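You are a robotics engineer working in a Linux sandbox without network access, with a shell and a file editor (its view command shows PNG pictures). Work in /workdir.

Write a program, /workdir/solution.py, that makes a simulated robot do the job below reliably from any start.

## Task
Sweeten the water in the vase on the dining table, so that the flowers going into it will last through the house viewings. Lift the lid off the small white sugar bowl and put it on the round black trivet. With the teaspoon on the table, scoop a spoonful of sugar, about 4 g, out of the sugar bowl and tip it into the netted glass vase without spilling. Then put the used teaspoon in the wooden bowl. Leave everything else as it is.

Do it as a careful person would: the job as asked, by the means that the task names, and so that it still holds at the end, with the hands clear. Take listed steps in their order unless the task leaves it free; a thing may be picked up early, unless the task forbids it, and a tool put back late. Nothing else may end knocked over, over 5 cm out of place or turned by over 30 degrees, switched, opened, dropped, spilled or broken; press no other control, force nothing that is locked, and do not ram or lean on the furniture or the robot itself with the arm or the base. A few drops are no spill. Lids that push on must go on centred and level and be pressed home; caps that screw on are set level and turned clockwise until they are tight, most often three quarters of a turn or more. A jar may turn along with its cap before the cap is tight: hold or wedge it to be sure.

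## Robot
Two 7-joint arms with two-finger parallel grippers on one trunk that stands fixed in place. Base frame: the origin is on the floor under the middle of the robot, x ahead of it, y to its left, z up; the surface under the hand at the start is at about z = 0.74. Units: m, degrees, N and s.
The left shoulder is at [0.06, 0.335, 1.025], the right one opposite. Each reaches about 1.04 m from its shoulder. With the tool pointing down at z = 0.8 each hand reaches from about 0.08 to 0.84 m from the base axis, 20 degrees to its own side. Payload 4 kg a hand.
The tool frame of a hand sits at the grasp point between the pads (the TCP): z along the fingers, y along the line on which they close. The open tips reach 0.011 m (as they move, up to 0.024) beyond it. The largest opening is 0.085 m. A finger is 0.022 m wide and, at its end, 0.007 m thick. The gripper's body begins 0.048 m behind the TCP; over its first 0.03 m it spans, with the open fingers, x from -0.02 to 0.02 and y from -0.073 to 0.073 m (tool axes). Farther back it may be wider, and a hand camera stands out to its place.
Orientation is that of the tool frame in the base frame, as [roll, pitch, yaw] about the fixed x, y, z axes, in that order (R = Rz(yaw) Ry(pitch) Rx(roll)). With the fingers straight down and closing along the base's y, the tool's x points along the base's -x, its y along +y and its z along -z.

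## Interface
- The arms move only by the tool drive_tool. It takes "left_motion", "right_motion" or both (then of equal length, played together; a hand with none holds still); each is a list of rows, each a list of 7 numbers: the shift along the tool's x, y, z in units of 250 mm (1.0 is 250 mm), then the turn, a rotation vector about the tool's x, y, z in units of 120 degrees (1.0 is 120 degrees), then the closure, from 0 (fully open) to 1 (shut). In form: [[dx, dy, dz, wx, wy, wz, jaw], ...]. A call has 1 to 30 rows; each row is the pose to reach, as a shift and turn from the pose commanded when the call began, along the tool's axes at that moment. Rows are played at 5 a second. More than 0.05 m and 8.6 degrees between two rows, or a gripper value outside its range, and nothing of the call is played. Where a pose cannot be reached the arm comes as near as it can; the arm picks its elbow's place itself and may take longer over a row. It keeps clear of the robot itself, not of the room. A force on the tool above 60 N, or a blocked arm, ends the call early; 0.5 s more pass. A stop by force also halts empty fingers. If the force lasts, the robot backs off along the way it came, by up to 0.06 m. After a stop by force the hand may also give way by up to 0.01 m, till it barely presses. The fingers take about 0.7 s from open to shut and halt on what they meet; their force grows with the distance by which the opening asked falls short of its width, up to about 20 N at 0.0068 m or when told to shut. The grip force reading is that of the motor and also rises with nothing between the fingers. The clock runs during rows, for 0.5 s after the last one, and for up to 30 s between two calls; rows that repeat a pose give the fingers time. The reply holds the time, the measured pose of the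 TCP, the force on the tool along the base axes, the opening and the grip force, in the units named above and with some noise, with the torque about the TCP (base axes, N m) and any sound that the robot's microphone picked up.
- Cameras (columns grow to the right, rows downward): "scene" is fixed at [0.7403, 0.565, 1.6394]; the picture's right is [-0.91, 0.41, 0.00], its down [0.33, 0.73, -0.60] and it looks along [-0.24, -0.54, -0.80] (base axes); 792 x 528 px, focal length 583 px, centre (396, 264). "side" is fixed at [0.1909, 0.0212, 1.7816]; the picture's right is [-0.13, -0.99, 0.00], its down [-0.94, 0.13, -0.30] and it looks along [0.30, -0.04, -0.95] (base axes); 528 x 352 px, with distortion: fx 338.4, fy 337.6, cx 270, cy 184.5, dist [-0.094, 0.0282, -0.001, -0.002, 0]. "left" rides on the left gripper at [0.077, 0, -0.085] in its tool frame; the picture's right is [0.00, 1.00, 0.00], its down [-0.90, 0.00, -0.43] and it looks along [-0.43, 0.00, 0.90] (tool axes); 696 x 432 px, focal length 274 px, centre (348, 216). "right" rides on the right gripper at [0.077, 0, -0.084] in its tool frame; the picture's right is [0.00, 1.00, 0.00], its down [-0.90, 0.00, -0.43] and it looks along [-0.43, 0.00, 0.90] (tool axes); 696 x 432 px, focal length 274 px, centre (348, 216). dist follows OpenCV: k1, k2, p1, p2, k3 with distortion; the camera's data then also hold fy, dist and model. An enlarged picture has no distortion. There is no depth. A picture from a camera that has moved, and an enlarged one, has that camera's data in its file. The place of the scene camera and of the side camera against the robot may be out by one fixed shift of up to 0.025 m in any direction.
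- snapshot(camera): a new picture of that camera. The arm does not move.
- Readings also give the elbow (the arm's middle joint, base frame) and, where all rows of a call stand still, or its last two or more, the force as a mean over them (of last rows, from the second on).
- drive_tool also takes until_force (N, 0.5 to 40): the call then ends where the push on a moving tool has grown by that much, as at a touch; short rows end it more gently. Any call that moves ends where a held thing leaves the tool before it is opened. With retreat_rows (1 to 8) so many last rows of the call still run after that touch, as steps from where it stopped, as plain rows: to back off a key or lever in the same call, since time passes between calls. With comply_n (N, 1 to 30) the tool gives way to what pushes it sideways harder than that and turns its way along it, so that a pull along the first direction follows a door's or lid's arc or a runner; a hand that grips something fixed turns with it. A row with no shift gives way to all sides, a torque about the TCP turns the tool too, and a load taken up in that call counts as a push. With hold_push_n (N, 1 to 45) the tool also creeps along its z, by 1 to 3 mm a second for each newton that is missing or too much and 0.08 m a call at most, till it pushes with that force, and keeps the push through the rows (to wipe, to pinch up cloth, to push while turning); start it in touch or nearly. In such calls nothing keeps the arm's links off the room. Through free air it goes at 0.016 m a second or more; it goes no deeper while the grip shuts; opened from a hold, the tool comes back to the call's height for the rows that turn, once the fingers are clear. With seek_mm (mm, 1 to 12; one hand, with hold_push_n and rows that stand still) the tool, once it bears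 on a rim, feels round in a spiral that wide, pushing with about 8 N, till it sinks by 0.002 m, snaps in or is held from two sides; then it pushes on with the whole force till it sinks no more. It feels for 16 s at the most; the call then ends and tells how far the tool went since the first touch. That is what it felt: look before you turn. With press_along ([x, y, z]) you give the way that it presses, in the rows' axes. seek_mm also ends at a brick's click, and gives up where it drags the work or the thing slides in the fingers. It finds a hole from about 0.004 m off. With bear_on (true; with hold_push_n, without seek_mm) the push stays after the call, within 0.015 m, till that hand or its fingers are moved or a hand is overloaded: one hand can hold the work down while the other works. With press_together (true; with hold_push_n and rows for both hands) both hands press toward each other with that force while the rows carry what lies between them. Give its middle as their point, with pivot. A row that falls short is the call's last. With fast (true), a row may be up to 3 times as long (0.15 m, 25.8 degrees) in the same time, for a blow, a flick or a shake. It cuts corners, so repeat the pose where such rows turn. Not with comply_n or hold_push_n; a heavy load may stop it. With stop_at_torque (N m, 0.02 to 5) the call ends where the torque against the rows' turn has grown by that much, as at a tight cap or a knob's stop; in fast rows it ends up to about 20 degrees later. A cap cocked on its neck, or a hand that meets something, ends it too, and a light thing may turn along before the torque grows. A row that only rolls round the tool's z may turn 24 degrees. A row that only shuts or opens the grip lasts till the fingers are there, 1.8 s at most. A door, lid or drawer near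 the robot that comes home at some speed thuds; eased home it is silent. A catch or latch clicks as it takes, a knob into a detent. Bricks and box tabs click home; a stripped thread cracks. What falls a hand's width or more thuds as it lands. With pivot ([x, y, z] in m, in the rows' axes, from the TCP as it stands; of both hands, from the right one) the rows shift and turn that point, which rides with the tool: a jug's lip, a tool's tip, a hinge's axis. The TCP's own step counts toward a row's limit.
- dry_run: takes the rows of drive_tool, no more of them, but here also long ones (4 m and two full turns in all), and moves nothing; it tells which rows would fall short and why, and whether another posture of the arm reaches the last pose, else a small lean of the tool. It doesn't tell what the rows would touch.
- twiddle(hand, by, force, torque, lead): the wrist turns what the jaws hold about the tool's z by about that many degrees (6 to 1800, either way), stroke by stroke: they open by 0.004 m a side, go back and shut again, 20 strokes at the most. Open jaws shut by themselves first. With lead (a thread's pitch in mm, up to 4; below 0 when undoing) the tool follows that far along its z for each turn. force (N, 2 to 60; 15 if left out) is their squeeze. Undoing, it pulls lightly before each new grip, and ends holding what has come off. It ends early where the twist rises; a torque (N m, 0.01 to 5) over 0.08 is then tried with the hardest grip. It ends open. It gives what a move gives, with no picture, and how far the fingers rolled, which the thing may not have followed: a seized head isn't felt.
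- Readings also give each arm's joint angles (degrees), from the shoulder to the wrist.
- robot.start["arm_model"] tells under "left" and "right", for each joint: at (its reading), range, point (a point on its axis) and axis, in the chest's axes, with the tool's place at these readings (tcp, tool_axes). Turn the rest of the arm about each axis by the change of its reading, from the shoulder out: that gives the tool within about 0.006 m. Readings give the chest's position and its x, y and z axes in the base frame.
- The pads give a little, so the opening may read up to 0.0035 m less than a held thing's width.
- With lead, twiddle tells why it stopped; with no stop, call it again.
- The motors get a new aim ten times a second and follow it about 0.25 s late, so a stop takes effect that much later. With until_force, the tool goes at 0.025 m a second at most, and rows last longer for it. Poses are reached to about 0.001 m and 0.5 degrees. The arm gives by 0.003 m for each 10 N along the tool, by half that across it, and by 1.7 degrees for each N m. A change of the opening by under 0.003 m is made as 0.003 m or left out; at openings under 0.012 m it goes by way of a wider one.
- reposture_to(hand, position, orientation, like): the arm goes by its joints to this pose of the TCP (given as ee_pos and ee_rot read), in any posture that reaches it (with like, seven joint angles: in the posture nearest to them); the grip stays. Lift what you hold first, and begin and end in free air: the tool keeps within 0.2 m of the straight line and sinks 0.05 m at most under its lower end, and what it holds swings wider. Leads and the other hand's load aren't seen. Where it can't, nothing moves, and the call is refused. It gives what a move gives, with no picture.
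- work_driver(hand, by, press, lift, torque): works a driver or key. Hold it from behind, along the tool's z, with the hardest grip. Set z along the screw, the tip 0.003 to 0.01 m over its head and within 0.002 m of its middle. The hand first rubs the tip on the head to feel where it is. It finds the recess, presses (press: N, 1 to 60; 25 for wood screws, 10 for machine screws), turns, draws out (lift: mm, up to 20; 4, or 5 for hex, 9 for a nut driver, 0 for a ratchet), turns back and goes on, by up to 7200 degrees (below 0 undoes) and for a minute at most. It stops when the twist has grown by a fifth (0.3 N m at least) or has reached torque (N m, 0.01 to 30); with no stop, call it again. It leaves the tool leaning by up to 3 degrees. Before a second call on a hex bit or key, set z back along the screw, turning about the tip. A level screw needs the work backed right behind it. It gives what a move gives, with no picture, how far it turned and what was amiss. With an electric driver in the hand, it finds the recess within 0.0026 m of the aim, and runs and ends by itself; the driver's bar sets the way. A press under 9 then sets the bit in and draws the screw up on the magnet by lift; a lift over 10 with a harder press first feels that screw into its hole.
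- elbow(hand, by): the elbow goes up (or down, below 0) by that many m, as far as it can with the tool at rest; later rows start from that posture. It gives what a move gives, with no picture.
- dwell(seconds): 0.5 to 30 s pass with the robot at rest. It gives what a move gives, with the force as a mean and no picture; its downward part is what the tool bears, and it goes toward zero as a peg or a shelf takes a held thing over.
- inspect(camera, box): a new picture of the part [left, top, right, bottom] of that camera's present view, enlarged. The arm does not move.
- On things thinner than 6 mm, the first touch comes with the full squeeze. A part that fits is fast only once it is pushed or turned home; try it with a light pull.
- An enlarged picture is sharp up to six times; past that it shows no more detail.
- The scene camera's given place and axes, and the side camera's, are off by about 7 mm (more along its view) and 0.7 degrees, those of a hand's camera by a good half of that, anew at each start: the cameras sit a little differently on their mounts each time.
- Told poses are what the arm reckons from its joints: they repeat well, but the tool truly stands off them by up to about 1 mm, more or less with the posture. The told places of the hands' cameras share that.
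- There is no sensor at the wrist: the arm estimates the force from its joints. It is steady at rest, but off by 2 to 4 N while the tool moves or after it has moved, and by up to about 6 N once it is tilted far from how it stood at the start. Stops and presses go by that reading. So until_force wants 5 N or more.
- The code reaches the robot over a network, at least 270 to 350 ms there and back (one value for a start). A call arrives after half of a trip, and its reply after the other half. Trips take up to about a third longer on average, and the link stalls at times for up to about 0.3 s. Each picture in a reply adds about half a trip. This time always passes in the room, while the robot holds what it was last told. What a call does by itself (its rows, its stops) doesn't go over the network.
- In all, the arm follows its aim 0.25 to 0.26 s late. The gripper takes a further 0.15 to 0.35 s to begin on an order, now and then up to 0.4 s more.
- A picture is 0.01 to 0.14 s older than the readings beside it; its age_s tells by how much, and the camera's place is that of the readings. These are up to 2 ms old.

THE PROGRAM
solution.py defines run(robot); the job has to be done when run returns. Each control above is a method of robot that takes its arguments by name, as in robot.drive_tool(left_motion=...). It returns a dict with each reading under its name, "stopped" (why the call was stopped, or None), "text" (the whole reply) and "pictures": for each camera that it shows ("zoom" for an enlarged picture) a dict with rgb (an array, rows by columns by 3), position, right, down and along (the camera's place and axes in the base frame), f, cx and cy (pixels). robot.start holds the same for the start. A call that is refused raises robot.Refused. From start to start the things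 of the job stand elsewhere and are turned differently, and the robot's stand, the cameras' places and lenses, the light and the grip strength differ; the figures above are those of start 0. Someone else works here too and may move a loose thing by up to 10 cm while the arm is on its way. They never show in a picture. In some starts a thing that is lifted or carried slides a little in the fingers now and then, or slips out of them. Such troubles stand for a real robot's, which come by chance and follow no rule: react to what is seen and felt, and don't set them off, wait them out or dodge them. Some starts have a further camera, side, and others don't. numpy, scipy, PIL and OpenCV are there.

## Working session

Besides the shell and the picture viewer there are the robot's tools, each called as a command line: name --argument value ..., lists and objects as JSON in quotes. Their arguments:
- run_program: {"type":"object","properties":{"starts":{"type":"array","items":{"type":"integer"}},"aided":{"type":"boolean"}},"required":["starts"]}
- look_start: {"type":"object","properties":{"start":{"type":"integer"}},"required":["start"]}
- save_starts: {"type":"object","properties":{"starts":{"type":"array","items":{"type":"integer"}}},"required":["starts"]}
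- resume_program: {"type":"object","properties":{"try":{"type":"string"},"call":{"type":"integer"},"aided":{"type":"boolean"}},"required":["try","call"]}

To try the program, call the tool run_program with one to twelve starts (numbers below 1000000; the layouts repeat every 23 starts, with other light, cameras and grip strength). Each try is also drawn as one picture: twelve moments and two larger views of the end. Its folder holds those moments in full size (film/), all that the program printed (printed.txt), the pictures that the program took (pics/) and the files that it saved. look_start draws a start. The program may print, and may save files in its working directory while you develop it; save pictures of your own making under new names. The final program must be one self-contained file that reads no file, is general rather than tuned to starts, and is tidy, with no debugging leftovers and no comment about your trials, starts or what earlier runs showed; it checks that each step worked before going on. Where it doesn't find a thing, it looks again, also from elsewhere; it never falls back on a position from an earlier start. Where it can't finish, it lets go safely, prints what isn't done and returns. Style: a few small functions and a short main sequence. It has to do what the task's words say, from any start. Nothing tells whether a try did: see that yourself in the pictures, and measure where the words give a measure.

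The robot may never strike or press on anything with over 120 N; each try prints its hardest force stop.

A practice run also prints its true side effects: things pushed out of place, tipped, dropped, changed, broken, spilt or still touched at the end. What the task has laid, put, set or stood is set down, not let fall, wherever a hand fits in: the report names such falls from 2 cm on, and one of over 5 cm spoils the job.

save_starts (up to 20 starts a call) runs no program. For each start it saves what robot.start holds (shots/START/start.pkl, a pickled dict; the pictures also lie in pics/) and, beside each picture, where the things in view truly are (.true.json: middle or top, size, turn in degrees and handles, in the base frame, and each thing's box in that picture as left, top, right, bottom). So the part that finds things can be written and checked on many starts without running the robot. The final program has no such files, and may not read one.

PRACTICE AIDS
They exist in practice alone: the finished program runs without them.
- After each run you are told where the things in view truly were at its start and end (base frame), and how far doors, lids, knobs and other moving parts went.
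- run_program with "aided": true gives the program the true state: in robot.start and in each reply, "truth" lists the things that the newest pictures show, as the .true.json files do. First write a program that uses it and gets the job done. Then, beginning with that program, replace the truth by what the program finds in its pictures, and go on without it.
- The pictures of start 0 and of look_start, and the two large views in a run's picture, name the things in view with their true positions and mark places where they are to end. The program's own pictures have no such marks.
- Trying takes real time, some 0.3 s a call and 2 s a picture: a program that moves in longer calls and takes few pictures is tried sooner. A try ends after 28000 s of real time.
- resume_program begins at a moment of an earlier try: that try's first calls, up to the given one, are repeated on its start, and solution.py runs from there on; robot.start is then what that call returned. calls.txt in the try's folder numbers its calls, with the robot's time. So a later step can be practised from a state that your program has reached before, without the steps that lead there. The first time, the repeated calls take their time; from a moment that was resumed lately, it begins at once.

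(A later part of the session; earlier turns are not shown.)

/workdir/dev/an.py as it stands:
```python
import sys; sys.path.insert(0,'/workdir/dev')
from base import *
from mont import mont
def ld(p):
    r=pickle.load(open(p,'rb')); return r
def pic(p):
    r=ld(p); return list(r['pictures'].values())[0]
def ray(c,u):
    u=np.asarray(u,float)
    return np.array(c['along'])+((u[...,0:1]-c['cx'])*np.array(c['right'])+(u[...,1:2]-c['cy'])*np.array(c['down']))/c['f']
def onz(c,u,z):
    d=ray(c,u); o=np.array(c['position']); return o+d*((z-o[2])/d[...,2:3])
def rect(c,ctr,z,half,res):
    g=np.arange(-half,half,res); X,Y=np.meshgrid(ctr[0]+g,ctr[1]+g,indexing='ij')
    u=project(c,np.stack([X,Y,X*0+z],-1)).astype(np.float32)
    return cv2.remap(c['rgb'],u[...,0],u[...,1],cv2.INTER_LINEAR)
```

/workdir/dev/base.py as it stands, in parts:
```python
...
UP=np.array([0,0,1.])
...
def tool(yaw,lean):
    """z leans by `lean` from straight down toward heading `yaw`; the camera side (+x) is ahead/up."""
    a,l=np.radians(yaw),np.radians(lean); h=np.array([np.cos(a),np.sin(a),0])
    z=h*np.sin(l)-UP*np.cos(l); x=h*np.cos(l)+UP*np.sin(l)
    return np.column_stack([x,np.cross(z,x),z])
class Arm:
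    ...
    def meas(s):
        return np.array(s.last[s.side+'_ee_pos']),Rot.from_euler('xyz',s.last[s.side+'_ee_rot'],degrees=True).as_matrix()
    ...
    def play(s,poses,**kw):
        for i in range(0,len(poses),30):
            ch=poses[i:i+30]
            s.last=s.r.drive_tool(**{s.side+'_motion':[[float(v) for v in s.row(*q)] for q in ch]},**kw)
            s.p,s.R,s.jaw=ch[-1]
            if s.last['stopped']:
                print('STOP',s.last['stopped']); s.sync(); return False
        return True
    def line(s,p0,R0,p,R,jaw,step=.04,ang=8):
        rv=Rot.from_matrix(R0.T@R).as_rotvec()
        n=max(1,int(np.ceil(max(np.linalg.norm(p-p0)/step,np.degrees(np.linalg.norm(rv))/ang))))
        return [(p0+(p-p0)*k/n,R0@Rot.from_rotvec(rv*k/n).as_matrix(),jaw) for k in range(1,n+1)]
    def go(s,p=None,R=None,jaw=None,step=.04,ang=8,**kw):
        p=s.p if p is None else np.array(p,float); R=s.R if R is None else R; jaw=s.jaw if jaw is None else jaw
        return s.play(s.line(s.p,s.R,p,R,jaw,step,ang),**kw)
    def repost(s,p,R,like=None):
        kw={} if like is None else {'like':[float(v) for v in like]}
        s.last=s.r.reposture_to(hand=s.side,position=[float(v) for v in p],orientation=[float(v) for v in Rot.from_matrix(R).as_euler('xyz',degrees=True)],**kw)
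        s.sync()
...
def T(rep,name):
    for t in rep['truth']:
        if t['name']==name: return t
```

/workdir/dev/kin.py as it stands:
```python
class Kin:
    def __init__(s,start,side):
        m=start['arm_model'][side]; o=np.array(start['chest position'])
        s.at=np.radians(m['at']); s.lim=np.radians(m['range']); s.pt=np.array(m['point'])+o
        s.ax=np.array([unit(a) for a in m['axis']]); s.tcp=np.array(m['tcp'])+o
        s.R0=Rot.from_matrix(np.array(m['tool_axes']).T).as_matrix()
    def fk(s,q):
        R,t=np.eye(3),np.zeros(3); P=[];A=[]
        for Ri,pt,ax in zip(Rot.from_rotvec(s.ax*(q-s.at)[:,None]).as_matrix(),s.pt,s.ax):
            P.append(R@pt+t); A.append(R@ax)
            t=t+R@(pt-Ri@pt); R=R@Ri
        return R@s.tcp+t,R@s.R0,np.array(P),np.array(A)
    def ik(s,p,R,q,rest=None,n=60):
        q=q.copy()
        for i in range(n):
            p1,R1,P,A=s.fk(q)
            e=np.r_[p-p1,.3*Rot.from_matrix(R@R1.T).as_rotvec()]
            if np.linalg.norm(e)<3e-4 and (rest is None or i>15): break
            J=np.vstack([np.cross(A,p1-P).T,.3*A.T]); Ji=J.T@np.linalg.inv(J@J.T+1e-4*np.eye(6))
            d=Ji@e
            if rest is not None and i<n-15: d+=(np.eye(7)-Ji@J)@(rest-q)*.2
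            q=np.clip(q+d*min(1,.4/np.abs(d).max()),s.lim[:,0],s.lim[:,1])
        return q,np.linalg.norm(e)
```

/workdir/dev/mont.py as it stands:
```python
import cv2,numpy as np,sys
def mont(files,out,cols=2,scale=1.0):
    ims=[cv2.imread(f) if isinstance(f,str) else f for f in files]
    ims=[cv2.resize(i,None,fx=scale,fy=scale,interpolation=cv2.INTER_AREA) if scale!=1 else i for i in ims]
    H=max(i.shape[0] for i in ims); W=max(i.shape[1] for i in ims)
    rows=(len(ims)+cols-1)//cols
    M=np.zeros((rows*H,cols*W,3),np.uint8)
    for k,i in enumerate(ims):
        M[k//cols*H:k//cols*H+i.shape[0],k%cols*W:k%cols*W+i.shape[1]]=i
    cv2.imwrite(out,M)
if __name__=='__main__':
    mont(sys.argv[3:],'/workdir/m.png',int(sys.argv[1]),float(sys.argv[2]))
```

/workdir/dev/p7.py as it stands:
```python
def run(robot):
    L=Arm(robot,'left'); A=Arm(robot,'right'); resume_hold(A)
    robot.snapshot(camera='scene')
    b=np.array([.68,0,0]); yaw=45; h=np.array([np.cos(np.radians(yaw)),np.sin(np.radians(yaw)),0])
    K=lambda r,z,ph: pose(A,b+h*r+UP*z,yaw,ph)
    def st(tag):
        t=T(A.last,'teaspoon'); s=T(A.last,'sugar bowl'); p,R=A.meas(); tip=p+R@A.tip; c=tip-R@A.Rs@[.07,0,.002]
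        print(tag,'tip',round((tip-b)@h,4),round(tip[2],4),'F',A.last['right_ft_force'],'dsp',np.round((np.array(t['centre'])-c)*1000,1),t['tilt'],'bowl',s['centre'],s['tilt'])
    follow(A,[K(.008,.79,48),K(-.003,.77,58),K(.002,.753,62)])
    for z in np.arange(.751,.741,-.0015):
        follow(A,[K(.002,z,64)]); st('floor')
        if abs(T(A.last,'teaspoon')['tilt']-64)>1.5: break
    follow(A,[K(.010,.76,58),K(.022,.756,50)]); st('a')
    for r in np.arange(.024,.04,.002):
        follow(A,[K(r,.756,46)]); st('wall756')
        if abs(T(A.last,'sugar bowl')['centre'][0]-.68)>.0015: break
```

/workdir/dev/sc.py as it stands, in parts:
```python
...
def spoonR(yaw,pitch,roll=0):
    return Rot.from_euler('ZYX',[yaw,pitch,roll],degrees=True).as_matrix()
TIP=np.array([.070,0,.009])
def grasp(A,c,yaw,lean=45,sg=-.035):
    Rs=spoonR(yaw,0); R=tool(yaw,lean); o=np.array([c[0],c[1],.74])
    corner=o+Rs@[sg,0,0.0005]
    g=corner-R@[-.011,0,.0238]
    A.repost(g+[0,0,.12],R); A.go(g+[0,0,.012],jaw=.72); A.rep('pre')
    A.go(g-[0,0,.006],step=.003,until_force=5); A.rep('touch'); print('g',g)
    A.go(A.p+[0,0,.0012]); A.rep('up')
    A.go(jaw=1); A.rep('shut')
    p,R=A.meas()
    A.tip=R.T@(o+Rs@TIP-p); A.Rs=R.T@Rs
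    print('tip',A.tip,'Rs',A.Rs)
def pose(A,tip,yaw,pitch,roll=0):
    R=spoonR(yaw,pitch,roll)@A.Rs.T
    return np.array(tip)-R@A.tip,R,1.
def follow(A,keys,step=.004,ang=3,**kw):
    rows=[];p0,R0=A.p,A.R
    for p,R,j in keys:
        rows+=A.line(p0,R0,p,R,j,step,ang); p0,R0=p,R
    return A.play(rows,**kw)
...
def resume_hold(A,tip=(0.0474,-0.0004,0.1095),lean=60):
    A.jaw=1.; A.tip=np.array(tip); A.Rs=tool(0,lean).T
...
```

resume_program --try "runs/008_start0" --call 62 --aided true

```text
start 0: the program ran to its end; ended at 111 s after 12 calls; force stops 0; side effects: none; picture: runs/010_start0/film.png
truly, at the start (base frame, m): sugar bowl lid middle [0.68, 0.0, 0.816], turned -90.0 degrees; trivet middle [0.67, 0.27, 0.749], turned -90.0 degrees; teaspoon middle [0.401, -0.253, 0.747], turned 1.0 degrees; sugar bowl middle [0.68, 0.0, 0.772], turned -90.0 degrees; netted glass vase middle [0.819, -0.003, 0.839], turned -174.0 degrees; wooden bowl middle [0.398, 0.125, 0.798], turned 171.0 degrees; checked place mat middle [0.411, 0.084, 0.741], its own corners [[0.263, 0.311, 0.742], [0.264, -0.131, 0.742], [0.556, -0.138, 0.742], [0.555, 0.304, 0.742]], 100% lying open; salt shaker middle [0.5, 0.45, 0.784], turned -90.0 degrees
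truly, at the end (base frame, m): sugar bowl lid middle [0.67, 0.269, 0.776], turned -90.0 degrees; trivet middle [0.67, 0.27, 0.749], turned -90.0 degrees; teaspoon middle [0.558, -0.272, 0.747], turned 40.0 degrees; sugar bowl middle [0.68, 0.0, 0.772], turned -90.0 degrees; netted glass vase middle [0.819, -0.003, 0.839], turned -174.0 degrees; wooden bowl middle [0.398, 0.125, 0.798], turned 171.0 degrees; checked place mat middle [0.411, 0.084, 0.741], its own corners [[0.263, 0.311, 0.742], [0.264, -0.131, 0.742], [0.556, -0.138, 0.742], [0.555, 0.304, 0.742]], 100% lying open; salt shaker middle [0.5, 0.45, 0.784], turned -90.0 degrees
floor tip 0.0016 0.7498 F [-2.2, 0.7, -1.4] dsp [-100.7 -249.7  -64.9] 0 bowl [0.68, 0.0, 0.772] 0
a tip 0.0222 0.7552 F [-0.2, 1.2, -1.2] dsp [-105.2 -254.6  -60.6] 0 bowl [0.68, 0.0, 0.772] 0
wall756 tip 0.0251 0.7559 F [-1.0, 1.5, -0.6] dsp [-104.5 -253.9  -57.7] 0 bowl [0.68, 0.0, 0.772] 0
wall756 tip 0.0261 0.7554 F [-1.0, 0.9, -0.3] dsp [-105.1 -254.9  -57.3] 0 bowl [0.68, 0.0, 0.772] 0
wall756 tip 0.0281 0.7552 F [-1.0, 1.1, 0.0] dsp [-106.9 -255.9  -57.1] 0 bowl [0.68, 0.0, 0.772] 0
wall756 tip 0.0299 0.7558 F [-1.5, 1.2, -0.1] dsp [-107.8 -257.6  -57.7] 0 bowl [0.68, 0.0, 0.772] 0
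wall756 tip 0.0322 0.7556 F [-0.8, 0.8, -0.1] dsp [-109.8 -258.8  -57.5] 0 bowl [0.68, 0.0, 0.772] 0
wall756 tip 0.034 0.7555 F [-0.6, 0.5, -0.3] dsp [-110.3 -260.8  -57.4] 0 bowl [0.68, 0.0, 0.772] 0
wall756 tip 0.036 0.7557 F [-1.1, 0.1, -0.2] dsp [-112.2 -261.8  -57.6] 0 bowl [0.68, 0.0, 0.772] 0
wall756 tip 0.0384 0.7558 F [-1.3, 0.3, -1.3] dsp [-113.9 -263.4  -57.7] 0 bowl [0.68, 0.0, 0.772] 0
```

```bash
cd /workdir; diff <(sed -n '30,62p' runs/008_start0/calls.txt) <(sed -n '30,62p' runs/010_start0/calls.txt) | head -20; ls runs/010_start0/film runs/010_start0/pics; python3 dev/mont.py 2 .8 $(ls runs/010_start0/film/* | sed -n '1p;2p') $(ls runs/010_start0/pics/*.png | head -2)
```

```text
28,33c28,33
< 57 89.2 s drive_tool
< 58 89.6 s snapshot
< 59 90.0 s inspect
< 60 94.1 s drive_tool
< 61 94.4 s snapshot
< 62 94.9 s inspect
---
> 57 88.7 s drive_tool
> 58 89.1 s snapshot
> 59 89.6 s inspect
> 60 94.0 s drive_tool
> 61 94.3 s snapshot
> 62 94.8 s inspect
runs/010_start0/film:
00_74s.png
01_80s.png
02_80s.png
03_86s.png
04_94s.png
05_94s.png
06_95s.png
07_95s.png
08_100s.png
09_106s.png
10_106s.png
11_111s.png

runs/010_start0/pics:
082_zoom.json
082_zoom.png
083_scene.json
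083_scene.png
```

View /workdir/m.png

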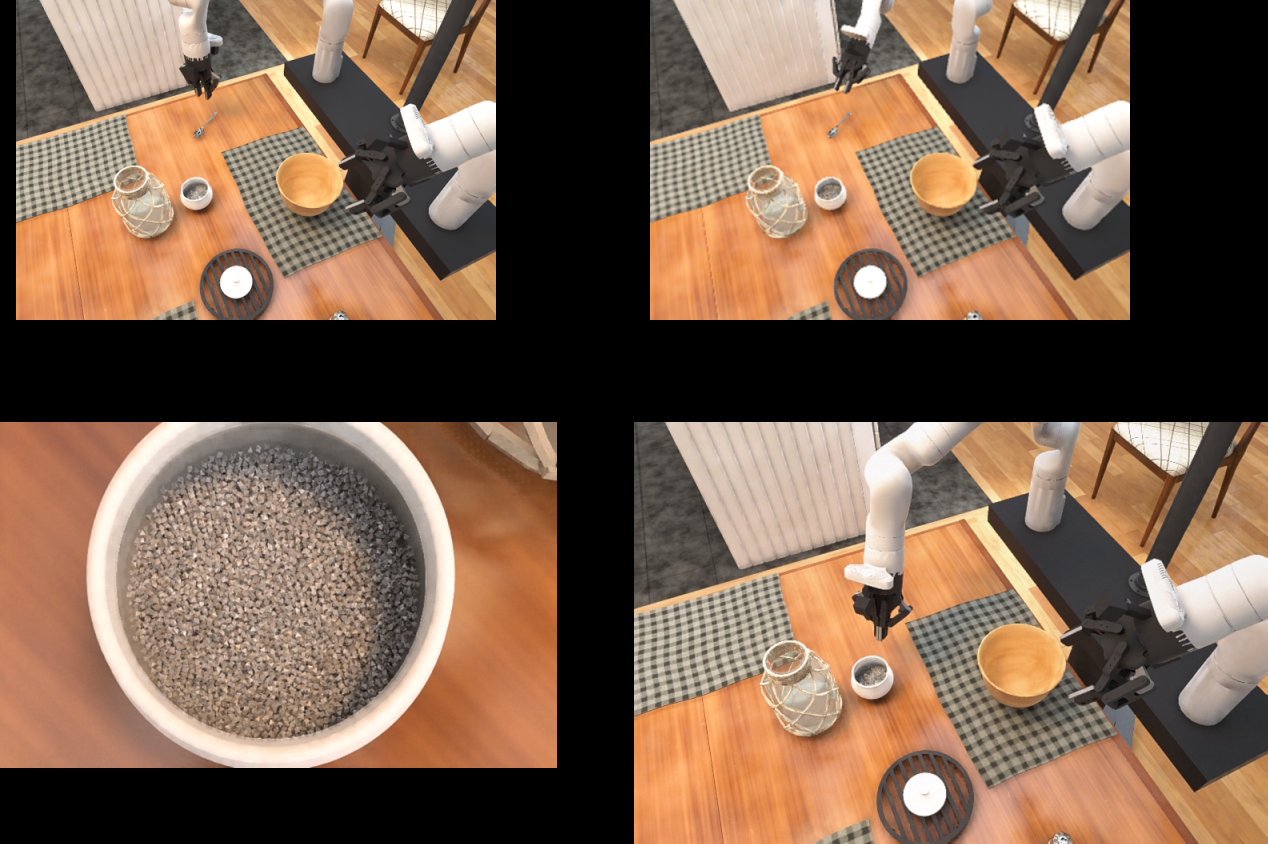

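```bash
cd /workdir
python3 - <<'E'
s=open('/workdir/dev/p7.py').read()
s=s.replace("    follow(A,[K(.008,.79,48)","    A.go(A.p+[0,0,.1],step=.02); follow(A,[K(.015,.85,20),K(.015,.82,40)],.03,7); st('over')\n    follow(A,[K(.008,.79,48)")
open('/workdir/dev/p7.py','w').write(s)
E
cat dev/base.py dev/sc.py dev/p7.py > solution.py
```

```text
(no output)
```

resume_program --try "runs/008_start0" --call 56 --aided true

```text
start 0: the program ran to its end; ended at 113 s after 14 calls; force stops 0; side effects: none; picture: runs/011_start0/film.png
truly, at the start (base frame, m): sugar bowl lid middle [0.68, 0.0, 0.816], turned -90.0 degrees; trivet middle [0.67, 0.27, 0.749], turned -90.0 degrees; teaspoon middle [0.401, -0.253, 0.747], turned 1.0 degrees; sugar bowl middle [0.68, 0.0, 0.772], turned -90.0 degrees; netted glass vase middle [0.819, -0.003, 0.839], turned -174.0 degrees; wooden bowl middle [0.398, 0.125, 0.798], turned 171.0 degrees; checked place mat middle [0.411, 0.084, 0.741], its own corners [[0.263, 0.311, 0.742], [0.264, -0.131, 0.742], [0.556, -0.138, 0.742], [0.555, 0.304, 0.742]], 100% lying open; salt shaker middle [0.5, 0.45, 0.784], turned -90.0 degrees
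truly, at the end (base frame, m): sugar bowl lid middle [0.67, 0.269, 0.776], turned -90.0 degrees; trivet middle [0.67, 0.27, 0.749], turned -90.0 degrees; teaspoon middle [0.542, -0.297, 0.747], turned 49.0 degrees; sugar bowl middle [0.68, 0.0, 0.772], turned -90.0 degrees; netted glass vase middle [0.819, -0.003, 0.839], turned -174.0 degrees; wooden bowl middle [0.398, 0.125, 0.798], turned 171.0 degrees; checked place mat middle [0.411, 0.084, 0.741], its own corners [[0.263, 0.311, 0.742], [0.264, -0.131, 0.742], [0.556, -0.138, 0.742], [0.555, 0.304, 0.742]], 100% lying open; salt shaker middle [0.5, 0.45, 0.784], turned -90.0 degrees
STOP stopped in row 5 (right hand): the held thing left the tool; the commanded pose is now the measured one
over tip 0.0149 0.8194 F [-1.2, 0.4, 0.4] dsp [-109.8 -268.8 -115.9] 18 bowl [0.68, 0.0, 0.772] 0
floor tip 0.0024 0.7518 F [-0.7, 1.1, -1.6] dsp [-116.8 -275.5  -66.8] 18 bowl [0.68, 0.0, 0.772] 0
a tip 0.0222 0.7547 F [-0.8, 0.9, -0.2] dsp [-121.1 -279.4  -60. ] 18 bowl [0.68, 0.0, 0.772] 0
wall756 tip 0.0244 0.7559 F [-1.4, 1.3, -0.7] dsp [-119.7 -278.8  -57.7] 18 bowl [0.68, 0.0, 0.772] 0
wall756 tip 0.0263 0.7553 F [-1.6, -0.2, -1.0] dsp [-120.9 -280.3  -57.2] 18 bowl [0.68, 0.0, 0.772] 0
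wall756 tip 0.0283 0.7551 F [-1.4, 0.6, -1.3] dsp [-122.4 -281.7  -57. ] 18 bowl [0.68, 0.0, 0.772] 0
wall756 tip 0.0312 0.7557 F [-0.4, 0.4, -2.2] dsp [-124.6 -283.5  -57.5] 18 bowl [0.68, 0.0, 0.772] 0
wall756 tip 0.0326 0.7552 F [-0.3, 0.0, -1.6] dsp [-124.9 -285.2  -57.1] 18 bowl [0.68, 0.0, 0.772] 0
wall756 tip 0.0337 0.755 F [-0.5, 0.5, -0.9] dsp [-126.4 -285.3  -56.9] 18 bowl [0.68, 0.0, 0.772] 0
wall756 tip 0.0362 0.7563 F [0.2, 0.2, -0.9] dsp [-128.1 -287.   -58.1] 18 bowl [0.68, 0.0, 0.772] 0
wall756 tip 0.0381 0.7559 F [-0.1, 0.1, -0.8] dsp [-128.9 -289.   -57.7] 18 bowl [0.68, 0.0, 0.772] 0
```

```bash
cd /workdir; cat > dev/p8.py <<'E'
def run(robot):
    t=T(robot.start,'teaspoon'); A=Arm(robot,'right'); A.rep=lambda *a:None
    c0=np.array(t['centre']); yaw0=t['yaw']
    def st(tag):
        t=T(A.last,'teaspoon'); p,R=A.meas(); tip=p+R@A.tip; c=tip-R@A.Rs@[.07,0,.002]
        print(tag,A.last['time'],'d',np.round(A.Rs.T@R.T@(np.array(t['centre'])-c)*1000,0),'tilt',t['tilt'],'open',A.last['right_opening'],A.last['right_finger_force'])
    for k in range(3):
        t=T(A.last,'teaspoon')
        grasp(A,t['centre'],t['yaw'],60,-.033); g=A.p.copy(); st('grasp')
        ok=A.go(g+[0,0,.1],step=.02); st('lift')
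        for d in ([.05,0,.1],[0,.05,.12],[0,0,.1],[.05,0,.2],[0,0,.03]):
            if not ok: break
            ok=A.go(g+d,step=.008); st('  mv')
        if ok: A.go(g,step=.01)
        A.go(jaw=.7); A.go(A.p+[0,0,.1])
E
sed -i "s/    print('tip',A.tip,'Rs',A.Rs)/    pass/; s/; print('g',g)//" dev/sc.py; sed -i "s/print('STOP',s.last\['stopped'\])/print('STOP',s.last['stopped'][:70])/" dev/base.py
cat dev/base.py dev/sc.py dev/p8.py > solution.py
```

```text
(no output)
```

run_program --starts '[10,33,21,11]' --aided true

```text
start 10: the program ran to its end; ended at 64 s after 30 calls; force stops 0; side effects: none; picture: runs/012_start10/film.png
truly, at the start (base frame, m): sugar bowl lid middle [0.68, -0.1, 0.816], turned -90.0 degrees; trivet middle [0.67, 0.17, 0.749], turned -90.0 degrees; teaspoon middle [0.682, -0.443, 0.747], turned 11.0 degrees; sugar bowl middle [0.68, -0.1, 0.772], turned -90.0 degrees; netted glass vase middle [0.951, -0.132, 0.839], turned -44.0 degrees; wooden bowl middle [0.419, -0.175, 0.798], turned 177.0 degrees; checked place mat middle [0.411, -0.016, 0.741], its own corners [[0.263, 0.211, 0.742], [0.264, -0.231, 0.742], [0.556, -0.238, 0.742], [0.555, 0.204, 0.742]], 100% lying open; salt shaker middle [0.5, 0.35, 0.784], turned -90.0 degrees
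truly, at the end (base frame, m): sugar bowl lid middle [0.68, -0.1, 0.816], turned -90.0 degrees; trivet middle [0.67, 0.17, 0.749], turned -90.0 degrees; teaspoon middle [0.658, -0.446, 0.747], turned 24.0 degrees; sugar bowl middle [0.68, -0.1, 0.772], turned -90.0 degrees; netted glass vase middle [0.951, -0.132, 0.839], turned -44.0 degrees; wooden bowl middle [0.419, -0.175, 0.798], turned 177.0 degrees; checked place mat middle [0.411, -0.016, 0.741], its own corners [[0.263, 0.211, 0.742], [0.264, -0.231, 0.742], [0.556, -0.238, 0.742], [0.555, 0.204, 0.742]], 100% lying open; salt shaker middle [0.5, 0.35, 0.784], turned -90.0 degrees
STOP stopped in row 7 (right hand): the force on the tool changed by as muc
grasp 15.2 d [0. 1. 0.] tilt 1 open 0.0081 37.2
lift 17.1 d [-0.  2.  0.] tilt 1 open 0.0081 36.4
  mv 19.3 d [-0.  1. -0.] tilt 1 open 0.0081 36.7
  mv 22.2 d [-0.  1. -0.] tilt 1 open 0.0081 37.0
  mv 24.4 d [ 0.  1. -0.] tilt 1 open 0.0081 37.0
  mv 28.1 d [ 0.  2. -1.] tilt 1 open 0.0081 36.9
  mv 33.5 d [-0.  1. -0.] tilt 1 open 0.0081 37.0
STOP stopped in row 7 (right hand): the force on the tool changed by as muc
grasp 45.7 d [ 0.  1. -0.] tilt 1 open 0.0081 36.7
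STOP stopped in row 5 (right hand): the held thing left the tool; the comma
lift 47.8 d [ -14.   -4. -100.] tilt 14 open 0.0 29.4
STOP stopped in row 7 (right hand): the force on the tool changed by as muc
grasp 58.9 d [-1.  2.  0.] tilt 18 open 0.0081 36.9
STOP stopped in row 4 (right hand): the held thing left the tool; the comma
lift 60.4 d [-12.   5. -70.] tilt 13 open 0.0 30.0

start 33: the program ran to its end; ended at 85 s after 36 calls; force stops 0; side effects: none; picture: runs/012_start33/film.png
truly, at the start (base frame, m): sugar bowl lid middle [0.68, -0.1, 0.816], turned -90.0 degrees; trivet middle [0.67, 0.17, 0.749], turned -90.0 degrees; teaspoon middle [0.682, -0.443, 0.747], turned 11.0 degrees; sugar bowl middle [0.68, -0.1, 0.772], turned -90.0 degrees; netted glass vase middle [0.951, -0.132, 0.839], turned -44.0 degrees; wooden bowl middle [0.419, -0.175, 0.798], turned 177.0 degrees; checked place mat middle [0.411, -0.016, 0.741], its own corners [[0.263, 0.211, 0.742], [0.264, -0.231, 0.742], [0.556, -0.238, 0.742], [0.555, 0.204, 0.742]], 100% lying open; salt shaker middle [0.5, 0.35, 0.784], turned -90.0 degrees
truly, at the end (base frame, m): sugar bowl lid middle [0.68, -0.1, 0.816], turned -90.0 degrees; trivet middle [0.67, 0.17, 0.749], turned -90.0 degrees; teaspoon middle [0.673, -0.443, 0.747], turned 11.0 degrees; sugar bowl middle [0.68, -0.1, 0.772], turned -90.0 degrees; netted glass vase middle [0.951, -0.132, 0.839], turned -44.0 degrees; wooden bowl middle [0.419, -0.175, 0.798], turned 177.0 degrees; checked place mat middle [0.411, -0.016, 0.741], its own corners [[0.263, 0.211, 0.742], [0.264, -0.231, 0.742], [0.556, -0.238, 0.742], [0.555, 0.204, 0.742]], 100% lying open; salt shaker middle [0.5, 0.35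, 0.784], turned -90.0 degrees; checked place mat middle [1.026, -0.385, 0.741], its own corners [[0.799, -0.534, 0.742], [1.241, -0.532, 0.742], [1.248, -0.24, 0.742], [0.806, -0.242, 0.743]], 100% lying open
STOP stopped in row 7 (right hand): the force on the tool changed by as muc
grasp 15.5 d [0. 0. 0.] tilt 0 open 0.0079 23.4
STOP stopped in row 4 (right hand): the held thing left the tool; the comma
lift 17.1 d [ -6.   1. -71.] tilt 0 open 0.0 19.6
STOP stopped in row 7 (right hand): the force on the tool changed by as muc
grasp 28.7 d [0. 0. 0.] tilt 0 open 0.0079 23.6
lift 30.7 d [-1.  1. -2.] tilt 3 open 0.0079 24.2
  mv 32.9 d [-1. -0. -2.] tilt 3 open 0.0079 23.6
  mv 35.7 d [-1.  1. -2.] tilt 3 open 0.0079 23.8
  mv 38.0 d [-1.  0. -1.] tilt 3 open 0.0079 23.4
  mv 41.6 d [-1.  1. -2.] tilt 3 open 0.0079 23.4
  mv 47.3 d [-1. -0. -2.] tilt 3 open 0.0079 24.1
STOP stopped in row 7 (right hand): the force on the tool changed by as muc
grasp 59.6 d [0. 0. 0.] tilt 0 open 0.0079 24.1
lift 61.4 d [-0.  0.  1.] tilt 0 open 0.0079 23.8
  mv 63.7 d [-0.  0.  0.] tilt 0 open 0.0079 24.3
  mv 66.5 d [ 0.  0. -0.] tilt 0 open 0.0079 23.9
  mv 69.5 d [-0.  0.  0.] tilt 0 open 0.0079 24.1
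  mv 73.9 d [-0.  1.  1.] tilt 0 open 0.0079 23.7
  mv 80.2 d [ 0. -0.  0.] tilt 0 open 0.0079 24.0

start 21: the program ran to its end; ended at 94 s after 42 calls; force stops 0; side effects: none; picture: runs/012_start21/film.png
truly, at the start (base frame, m): sugar bowl lid middle [0.68, 0.0, 0.816], turned -90.0 degrees; trivet middle [0.67, 0.27, 0.749], turned -90.0 degrees; teaspoon middle [0.706, -0.281, 0.747], turned 86.0 degrees; sugar bowl middle [0.68, 0.0, 0.772], turned -90.0 degrees; netted glass vase middle [0.896, -0.058, 0.839], turned 2.0 degrees; wooden bowl middle [0.43, -0.053, 0.798], turned -140.0 degrees; checked place mat middle [0.411, 0.084, 0.741], its own corners [[0.262, 0.311, 0.742], [0.264, -0.131, 0.742], [0.556, -0.138, 0.742], [0.555, 0.304, 0.742]], 100% lying open; salt shaker middle [0.5, 0.45, 0.784], turned -90.0 degrees
truly, at the end (base frame, m): sugar bowl lid middle [0.68, 0.0, 0.816], turned -90.0 degrees; trivet middle [0.67, 0.27, 0.749], turned -90.0 degrees; teaspoon middle [0.705, -0.28, 0.747], turned 86.0 degrees; sugar bowl middle [0.68, 0.0, 0.772], turned -90.0 degrees; netted glass vase middle [0.896, -0.058, 0.839], turned 2.0 degrees; wooden bowl middle [0.43, -0.053, 0.798], turned -140.0 degrees; checked place mat middle [0.411, 0.084, 0.741], its own corners [[0.262, 0.311, 0.742], [0.264, -0.131, 0.742], [0.556, -0.138, 0.742], [0.555, 0.304, 0.742]], 100% lying open; checked place mat middle [1.026, -0.285, 0.741], its own corners [[0.799, -0.434, 0.742], [1.241, -0.432, 0.742], [1.248, -0.14, 0.742], [0.806, -0.141, 0.743]], 100% lying open; salt shaker middle [0.5, 0.45, 0.784], turned -90.0 degrees
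STOP stopped in row 7 (right hand): the force on the tool changed by as muc
grasp 10.4 d [0. 0. 0.] tilt 0 open 0.008 33.6
lift 12.4 d [-0. -1.  1.] tilt 0 open 0.008 33.5
  mv 14.7 d [-0. -0. -0.] tilt 0 open 0.008 33.7
  mv 17.5 d [ 0. -1. -0.] tilt 0 open 0.008 33.9
  mv 19.7 d [ 0. -0. -0.] tilt 0 open 0.008 34.1
  mv 23.5 d [-0. -0.  0.] tilt 0 open 0.008 34.0
  mv 28.9 d [-0. -1. -0.] tilt 0 open 0.008 33.3
STOP stopped in row 7 (right hand): the force on the tool changed by as muc
grasp 41.2 d [0. 0. 0.] tilt 0 open 0.008 34.1
lift 43.0 d [ 0. -0.  1.] tilt 0 open 0.008 33.5
  mv 45.3 d [-0.  1. -0.] tilt 0 open 0.008 33.9
  mv 48.1 d [ 0. -0. -0.] tilt 0 open 0.008 33.8
  mv 50.3 d [ 1. -0.  0.] tilt 0 open 0.008 34.0
  mv 53.9 d [ 0.  1. -0.] tilt 0 open 0.008 33.2
  mv 59.4 d [0. 0. 0.] tilt 0 open 0.008 33.0
STOP stopped in row 7 (right hand): the force on the tool changed by as muc
grasp 71.5 d [0. 0. 0.] tilt 0 open 0.008 33.3
lift 73.3 d [ 0.  0. -0.] tilt 0 open 0.008 33.8
  mv 75.5 d [-0.  1.  0.] tilt 0 open 0.008 33.7
  mv 78.4 d [ 0.  1. -0.] tilt 0 open 0.008 33.1
  mv 80.6 d [1. 0. 0.] tilt 0 open 0.008 33.9
  mv 84.2 d [ 0.  0. -0.] tilt 0 open 0.008 33.1
  mv 89.7 d [ 0.  0. -0.] tilt 0 open 0.008 34.0

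start 11: the program ran to its end; ended at 82 s after 35 calls; force stops 0; side effects: none; picture: runs/012_start11/film.png
truly, at the start (base frame, m): sugar bowl lid middle [0.63, -0.25, 0.816], turned -90.0 degrees; trivet middle [0.62, 0.02, 0.749], turned -90.0 degrees; teaspoon middle [0.624, -0.418, 0.747], turned -11.0 degrees; sugar bowl middle [0.63, -0.25, 0.772], turned -90.0 degrees; netted glass vase middle [1.031, -0.27, 0.839], turned 44.0 degrees; wooden bowl middle [0.341, -0.113, 0.798], turned -71.0 degrees; salt shaker middle [0.45, 0.2, 0.784], turned -90.0 degrees
truly, at the end (base frame, m): sugar bowl lid middle [0.63, -0.25, 0.816], turned -90.0 degrees; trivet middle [0.62, 0.02, 0.749], turned -90.0 degrees; teaspoon middle [0.619, -0.409, 0.747], turned -11.0 degrees; sugar bowl middle [0.63, -0.25, 0.772], turned -90.0 degrees; netted glass vase middle [1.031, -0.27, 0.839], turned 44.0 degrees; wooden bowl middle [0.341, -0.113, 0.798], turned -71.0 degrees; checked place mat middle [0.361, -0.166, 0.741], its own corners [[0.212, 0.061, 0.742], [0.214, -0.381, 0.742], [0.506, -0.388, 0.742], [0.505, 0.054, 0.742]], 100% lying open; salt shaker middle [0.45, 0.2, 0.784], turned -90.0 degrees
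STOP stopped in row 7 (right hand): the force on the tool changed by as muc
grasp 15.7 d [-0.  1. -0.] tilt 0 open 0.008 34.2
lift 17.5 d [-1.  1. -0.] tilt 0 open 0.008 33.5
  mv 19.7 d [-1.  1.  1.] tilt 0 open 0.008 33.9
  mv 22.5 d [-0.  1. -0.] tilt 0 open 0.008 33.7
  mv 24.8 d [ 0.  1. -0.] tilt 0 open 0.008 33.5
  mv 28.5 d [0. 1. 0.] tilt 0 open 0.008 34.5
  mv 33.9 d [0. 0. 1.] tilt 0 open 0.008 33.7
STOP stopped in row 7 (right hand): the force on the tool changed by as muc
grasp 46.3 d [0. 0. 0.] tilt 0 open 0.008 34.2
lift 48.2 d [ 0. -0. -0.] tilt 0 open 0.008 33.9
  mv 50.4 d [1. 1. 0.] tilt 0 open 0.008 33.5
  mv 53.2 d [ 1.  1. -0.] tilt 0 open 0.008 34.2
  mv 55.4 d [1. 0. 0.] tilt 0 open 0.008 33.7
  mv 59.1 d [ 0. -0. -0.] tilt 0 open 0.008 33.4
STOP stopped in row 17 (right hand): the held thing left the tool; the comm
  mv 63.2 d [ -7.   2. -76.] tilt 3 open 0.0 26.9
STOP stopped in row 7 (right hand): the force on the tool changed by as muc
grasp 75.7 d [0. 0. 0.] tilt 5 open 0.008 33.6
STOP stopped in row 5 (right hand): the held thing left the tool; the comma
lift 77.6 d [ -12.    2. -101.] tilt 5 open 0.0 27.3
```

```bash
cd /workdir; cat > dev/p9.py <<'E'
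def run(robot):
    t=T(robot.start,'teaspoon'); A=Arm(robot,'right'); A.rep=lambda *a:None
    def st(tag):
        t=T(A.last,'teaspoon'); p,R=A.meas(); tip=p+R@A.tip; c=tip-R@A.Rs@[.07,0,.002]
        return f"{tag} {np.round(A.Rs.T@R.T@(np.array(t['centre'])-c)*1000,0).astype(int)} t{t['tilt']} "
    for k in range(7):
        t=T(A.last,'teaspoon'); c=np.array([*t['centre'][:2],.74]); Rs=spoonR(t['yaw'],0); R=tool(t['yaw']+180,0)
        g=c+Rs@[0.0,0,.0238+.0015]
        A.go(g+[0,0,.03],R,jaw=.7); A.go(g,step=.01); A.go(jaw=1)
        p,R=A.meas(); A.tip=R.T@(c+Rs@TIP-p); A.Rs=R.T@Rs; o=st(f"grasp {A.last['right_opening']}")
        ok=A.go(g+[0,0,.1],step=.02); o+=st('lift')
        for d in ([-.05,0,.1],[-.05,0,.2],[0,0,.03]):
            if not ok: break
            ok=A.go(g+d,step=.016); o+=st('mv')
        print(o)
        if ok: A.go(g,step=.01)
        A.go(jaw=.7); A.go(A.p+[0,0,.05])
E
cat dev/base.py dev/sc.py dev/p9.py > solution.py
```

```text
(no output)
```

run_program --starts '[10,33,11]' --aided true

```text
start 10: the program ran to its end; ended at 122 s after 66 calls; force stops 1, the hardest at 69 N; side effects: tea spoon is still touched; picture: runs/013_start10/film.png
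truly, at the start (base frame, m): sugar bowl lid middle [0.68, -0.1, 0.816], turned -90.0 degrees; trivet middle [0.67, 0.17, 0.749], turned -90.0 degrees; teaspoon middle [0.682, -0.443, 0.747], turned 11.0 degrees; sugar bowl middle [0.68, -0.1, 0.772], turned -90.0 degrees; netted glass vase middle [0.951, -0.132, 0.839], turned -44.0 degrees; wooden bowl middle [0.419, -0.175, 0.798], turned 177.0 degrees; checked place mat middle [0.411, -0.016, 0.741], its own corners [[0.263, 0.211, 0.742], [0.264, -0.231, 0.742], [0.556, -0.238, 0.742], [0.555, 0.204, 0.742]], 100% lying open; salt shaker middle [0.5, 0.35, 0.784], turned -90.0 degrees
truly, at the end (base frame, m): sugar bowl lid middle [0.68, -0.1, 0.816], turned -90.0 degrees; trivet middle [0.67, 0.17, 0.749], turned -90.0 degrees; teaspoon middle [0.607, -0.468, 0.809], turned -102.0 degrees; sugar bowl middle [0.68, -0.1, 0.772], turned -90.0 degrees; netted glass vase middle [0.951, -0.132, 0.839], turned -44.0 degrees; wooden bowl middle [0.419, -0.175, 0.798], turned 177.0 degrees; checked place mat middle [0.411, -0.016, 0.741], its own corners [[0.263, 0.211, 0.742], [0.264, -0.231, 0.742], [0.556, -0.238, 0.742], [0.555, 0.204, 0.742]], 100% lying open; salt shaker middle [0.5, 0.35, 0.784], turned -90.0 degrees; checked place mat middle [1.026, -0.385, 0.741], its own corners [[0.799, -0.534, 0.742], [1.241, -0.532, 0.742], [1.248, -0.24, 0.742], [0.806, -0.242, 0.743]], 100% lying open
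grasp 0.0 [-55 -31   0] t13 lift [ -54  -32 -100] t13 mv [  -5  -41 -100] t13 mv [  -5  -42 -200] t13 mv [-54 -31 -30] t13 
grasp 0.0064 [0 1 0] t13 lift [0 0 0] t16 mv [0 1 0] t16 mv [0 0 1] t16 mv [0 1 0] t16 
STOP stopped in row 5 (right hand): the held thing left the tool; the comma
grasp 0.0064 [0 1 0] t13 lift [ -25   11 -100] t13 
grasp 0.0064 [0 1 0] t13 lift [ 0  1 -1] t13 mv [0 1 0] t13 mv [-1  1  0] t13 mv [-1  1  0] t13 
grasp 0.0064 [0 1 0] t13 lift [0 1 0] t13 mv [-1  1  1] t13 mv [-1  0  0] t13 mv [-1  1  0] t13 
grasp 0.0064 [0 1 0] t13 lift [0 1 0] t13 mv [0 1 0] t13 mv [0 0 0] t13 mv [-1  0  0] t13 
grasp 0.0064 [1 1 0] t12 lift [1 1 0] t12 mv [1 1 0] t12 mv [ 10  12 -70] t84 mv [-2 -1 -2] t100 
STOP stopped in row 2 (right hand): the force on the tool passed its limit

start 33: the program ran to its end; ended at 106 s after 60 calls; force stops 0; side effects: none; picture: runs/013_start33/film.png
truly, at the start (base frame, m): sugar bowl lid middle [0.68, -0.1, 0.816], turned -90.0 degrees; trivet middle [0.67, 0.17, 0.749], turned -90.0 degrees; teaspoon middle [0.682, -0.443, 0.747], turned 11.0 degrees; sugar bowl middle [0.68, -0.1, 0.772], turned -90.0 degrees; netted glass vase middle [0.951, -0.132, 0.839], turned -44.0 degrees; wooden bowl middle [0.419, -0.175, 0.798], turned 177.0 degrees; checked place mat middle [0.411, -0.016, 0.741], its own corners [[0.263, 0.211, 0.742], [0.264, -0.231, 0.742], [0.556, -0.238, 0.742], [0.555, 0.204, 0.742]], 100% lying open; salt shaker middle [0.5, 0.35, 0.784], turned -90.0 degrees
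truly, at the end (base frame, m): sugar bowl lid middle [0.68, -0.1, 0.816], turned -90.0 degrees; trivet middle [0.67, 0.17, 0.749], turned -90.0 degrees; teaspoon middle [0.557, -0.472, 0.748], turned 5.0 degrees; sugar bowl middle [0.68, -0.1, 0.772], turned -90.0 degrees; netted glass vase middle [0.951, -0.132, 0.839], turned -44.0 degrees; wooden bowl middle [0.419, -0.175, 0.798], turned 177.0 degrees; checked place mat middle [0.411, -0.016, 0.741], its own corners [[0.263, 0.211, 0.742], [0.264, -0.231, 0.742], [0.556, -0.238, 0.742], [0.555, 0.204, 0.742]], 100% lying open; salt shaker middle [0.5, 0.35, 0.784], turned -90.0 degrees
STOP stopped in row 11 (right hand): the held thing left the tool; the comm
grasp 0.0065 [0 1 0] t2 lift [ 0  1 -1] t2 mv [0 1 0] t2 mv [0 1 0] t2 mv [-17  -8 -46] t13 
grasp 0.0065 [0 0 0] t11 lift [ 0 -1  1] t11 mv [0 0 0] t11 mv [ 0 -1  1] t11 mv [ 0 -1  0] t11 
STOP stopped in row 5 (right hand): the held thing left the tool; the comma
grasp 0.0065 [0 0 0] t12 lift [ -30   -7 -101] t178 
STOP stopped in row 5 (right hand): the held thing left the tool; the comma
grasp 0.0065 [0 0 1] t176 lift [ -5  -3 -86] t176 
STOP stopped in row 8 (right hand): the held thing left the tool; the comma
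grasp 0.0065 [0 0 1] t176 lift [0 0 1] t176 mv [-1  1  1] t176 mv [0 0 0] t176 mv [ -51    2 -101] t174 
grasp 0.0065 [0 0 1] t176 lift [0 0 1] t176 mv [-2  1  1] t177 mv [-1  0  2] t177 mv [-1  0  1] t177 
grasp 0.0065 [0 0 1] t176 lift [-1  0  1] t176 mv [0 1 1] t176 mv [0 0 1] t176 mv [-1  1  1] t176

start 11: the program ran to its end; ended at 108 s after 62 calls; force stops 0; side effects: none; picture: runs/013_start11/film.png
truly, at the start (base frame, m): sugar bowl lid middle [0.63, -0.25, 0.816], turned -90.0 degrees; trivet middle [0.62, 0.02, 0.749], turned -90.0 degrees; teaspoon middle [0.624, -0.418, 0.747], turned -11.0 degrees; sugar bowl middle [0.63, -0.25, 0.772], turned -90.0 degrees; netted glass vase middle [1.031, -0.27, 0.839], turned 44.0 degrees; wooden bowl middle [0.341, -0.113, 0.798], turned -71.0 degrees; salt shaker middle [0.45, 0.2, 0.784], turned -90.0 degrees
truly, at the end (base frame, m): sugar bowl lid middle [0.63, -0.25, 0.816], turned -90.0 degrees; trivet middle [0.62, 0.02, 0.749], turned -90.0 degrees; teaspoon middle [0.583, -0.404, 0.747], turned -13.0 degrees; sugar bowl middle [0.63, -0.25, 0.772], turned -90.0 degrees; netted glass vase middle [1.031, -0.27, 0.839], turned 44.0 degrees; wooden bowl middle [0.341, -0.113, 0.798], turned -71.0 degrees; checked place mat middle [0.361, -0.166, 0.741], its own corners [[0.212, 0.061, 0.742], [0.214, -0.381, 0.742], [0.506, -0.388, 0.742], [0.505, 0.054, 0.742]], 100% lying open; salt shaker middle [0.45, 0.2, 0.784], turned -90.0 degrees; checked place mat middle [0.976, -0.535, 0.741], its own corners [[0.749, -0.684, 0.742], [1.191, -0.682, 0.742], [1.198, -0.39, 0.742], [0.756, -0.391, 0.743]], 100% lying open
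STOP stopped in row 5 (right hand): the held thing left the tool; the comma
grasp 0.0064 [0 1 0] t2 lift [ -28   -1 -100] t2 
grasp 0.0064 [0 1 0] t5 lift [0 2 0] t5 mv [0 1 0] t5 mv [-1  1  0] t3 mv [-1  1  0] t3 
grasp 0.0064 [0 1 0] t1 lift [-1  1  0] t1 mv [-1  1  0] t1 mv [-1  0  0] t1 mv [-1  1  0] t4 
grasp 0.0064 [1 1 0] t0 lift [1 1 0] t0 mv [1 1 0] t0 mv [0 0 0] t0 mv [0 0 0] t0 
grasp 0.0064 [0 1 0] t4 lift [0 1 0] t4 mv [0 1 0] t4 mv [0 1 0] t4 mv [0 1 0] t4 
STOP stopped in row 5 (right hand): the held thing left the tool; the comma
grasp 0.0064 [0 1 0] t3 lift [-13   3 -93] t0 
grasp 0.0064 [0 1 0] t2 lift [-1  1  0] t2 mv [0 1 1] t2 mv [0 1 0] t2 mv [0 1 0] t2
```

```bash
cd /workdir
python3 - <<'E'
import sys; sys.path.insert(0,'/workdir/dev')
from an import *
exec(open('dev/kin.py').read()); exec(open('dev/sc.py').read())
st=ld('shots/0/start.pkl'); K=Kin(st,'right')
class A: pass
resume_hold(A)
b=np.array([.68,0,0]); yaw=45; h=np.array([np.cos(np.radians(yaw)),np.sin(np.radians(yaw)),0])
Kk=lambda r,z,ph: pose(A,b+h*r+UP*z,yaw,ph)
v=np.array([.819,-.003,0])
P=lambda z,pitch,roll: pose(A,v+UP*z+spoonR(yaw,pitch,roll)@[.023,0,0],yaw,pitch,roll)
seq=[([Kk(.015,.85,20),Kk(.015,.82,40)],[33.6, 39.8, 19.8, 80.8, -29.6, 46.1, 42.7]),
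([Kk(.008,.79,48),Kk(-.003,.77,58),Kk(.008,.753,56)],[35.6, 55.3, 23.9, 55.5, -22.5, 69.5, 30.4]),
([Kk(.022,.754,47),Kk(.030,.762,38)],[30.9, 44.7, 14.3, 83.9, -32.2, 35.8, 46.2]),
([Kk(.031,.775,29)],[19.6, 41.4, -0.8, 95.9, -41.4, 18.3, 61.8]),
([Kk(.029,.79,16),Kk(.027,.803,2),Kk(.025,.82,-4)],[-30.5, 81.4, -64.7, 120.4, -4.8, -39.5, 79.8]),
([pose(A,[.69,0.01,1.0],45,-4),pose(A,[.72,-0.03,1.05],20,-4)],[-19.1, 35.7, -70.3, 120.7, -51.6, -47.9, 64.1]),
([P(1.0,-4,0),P(.958,-4,0)],[-26.1, 61.2, -62.3, 93.9, -29.1, -7.6, 85.2]),
([P(.953,10,40),P(.953,20,60)],[-9.3, 57.5, -24.3, 54.7, -41.7, 58.7, 19.9])]
q=np.radians([-73.1, 73.8, -69.8, 134.0, -17.9, -16.8, 101.0]); p0,R0=K.fk(q)[:2]
for keys,real in seq:
    for p,R,j in keys:
        for pp,RR,_ in Arm.line(None,p0,R0,p,R,1,.01,3): q,e=K.ik(pp,RR,q)
        p0,R0=p,R
    print(np.degrees(q).round(0),np.round(real,0),K.fk(q)[2][3].round(2),K.fk(np.radians(real))[2][3].round(2))
E
```

```text
[ 35.  40.  23.  81. -32.  47.  44.] [ 34.  40.  20.  81. -30.  46.  43.] [ 0.29 -0.18  1.34] [ 0.29 -0.18  1.35]
[ 37.  55.  27.  56. -25.  70.  32.] [ 36.  55.  24.  56. -22.  70.  30.] [ 0.34 -0.13  1.26] [ 0.35 -0.13  1.26]
[ 33.  45.  18.  84. -36.  37.  49.] [ 31.  45.  14.  84. -32.  36.  46.] [ 0.31 -0.17  1.32] [ 0.32 -0.18  1.32]
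[ 22.  41.   3.  96. -47.  20.  66.] [ 20.  41.  -1.  96. -41.  18.  62.] [ 0.32 -0.23  1.34] [ 0.32 -0.24  1.34]
[-32.  84. -67. 121.  -8. -40.  85.] [-30.  81. -65. 120.  -5. -40.  80.] [ 0.41 -0.56  1.08] [ 0.41 -0.55  1.09]
[-21.  39. -75. 120. -53. -52.  68.] [-19.  36. -70. 121. -52. -48.  64.] [ 0.3  -0.43  1.35] [ 0.28 -0.42  1.37]
[-26.  62. -63.  93. -39.  -8.  95.] [-26.  61. -62.  94. -29.  -8.  85.] [ 0.39 -0.5   1.23] [ 0.38 -0.5   1.23]
[ -7.  57. -20.  54. -46.  61.  21.] [ -9.  58. -24.  55. -42.  59.  20.] [ 0.41 -0.38  1.26] [ 0.41 -0.39  1.25]
```

```bash
cd /workdir; cat >> dev/sc.py <<'E'
def lidoff(robot,L):
    st=robot.start; k=np.array(T(st,'sugar bowl lid')['handles'][0]); t=np.array(T(st,'trivet')['centre'])
    R=tool(-30,35); L.repost(k+[-.05,.02,.2],R)
    for i in range(4):
        k=np.array(T(L.last,'sugar bowl lid')['handles'][0]); g=k-R[:,2]*.017
        L.go(g+[0,0,.07],jaw=.45); k=np.array(T(L.last,'sugar bowl lid')['handles'][0]); g=k-R[:,2]*.017
        L.go(g+[0,0,.04]); L.go(g,step=.02); L.go(jaw=1)
        e=g.copy(); e[:2]+=t[:2]-k[:2]; e[2]=g[2]-k[2]+.79
        if L.go(g+[0,0,.025],step=.01) and L.go([e[0],e[1],g[2]+.025]) and L.go(e+[0,0,.01]): break
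    L.go(e-[0,0,.006],step=.004,until_force=6); L.go(jaw=.45); L.go(L.p+[0,0,.15]); L.go([.55,.4,1.1],tool(0,35),jaw=0)
E
cat > dev/p10.py <<'E'
def run(robot):
    L=Arm(robot,'left'); A=Arm(robot,'right'); A.rep=lambda *a:None
    lidoff(robot,L); A.last=L.last
    t=T(A.last,'teaspoon'); grasp(A,t['centre'],t['yaw'],60,-.033); print(A.tip)
    b=np.array([.68,0,0]); yaw=60; h=np.array([np.cos(np.radians(yaw)),np.sin(np.radians(yaw)),0])
    K=lambda r,z,ph: pose(A,b+h*r+UP*z,yaw,ph)
    def st(tag):
        t=T(A.last,'teaspoon'); s=T(A.last,'sugar bowl'); p,R=A.meas(); tip=p+R@A.tip; c=tip-R@A.Rs@[.07,0,.002]
        print(tag,'tip',round((tip-b)@h,4),round(tip[2],4),'F',A.last['right_ft_force'],'dsp',np.round((np.array(t['centre'])-c)*1000,1),t['tilt'],'bowl',s['centre'],s['tilt'])
    A.go(A.p+[0,0,.1],step=.02); follow(A,[K(.015,.85,20),K(.015,.82,40)],.03,7); st('over')
    robot.snapshot(camera='scene')
    follow(A,[K(.008,.79,48),K(-.003,.77,58),K(.002,.753,62)])
    for z in np.arange(.751,.741,-.0015):
        follow(A,[K(.002,z,64)]); st('floor')
        if abs(T(A.last,'teaspoon')['tilt']-64)>1.5 or A.last['right_ft_force'][2]>3: break
    follow(A,[K(.010,.76,58),K(.022,.756,50)]); st('a')
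    for r in np.arange(.024,.04,.002):
        follow(A,[K(r,.756,46)]); st('wall756')
        if abs(T(A.last,'sugar bowl')['centre'][1])>.0015: break
E
cat dev/base.py dev/sc.py dev/p10.py > solution.py
```

```text
(no output)
```

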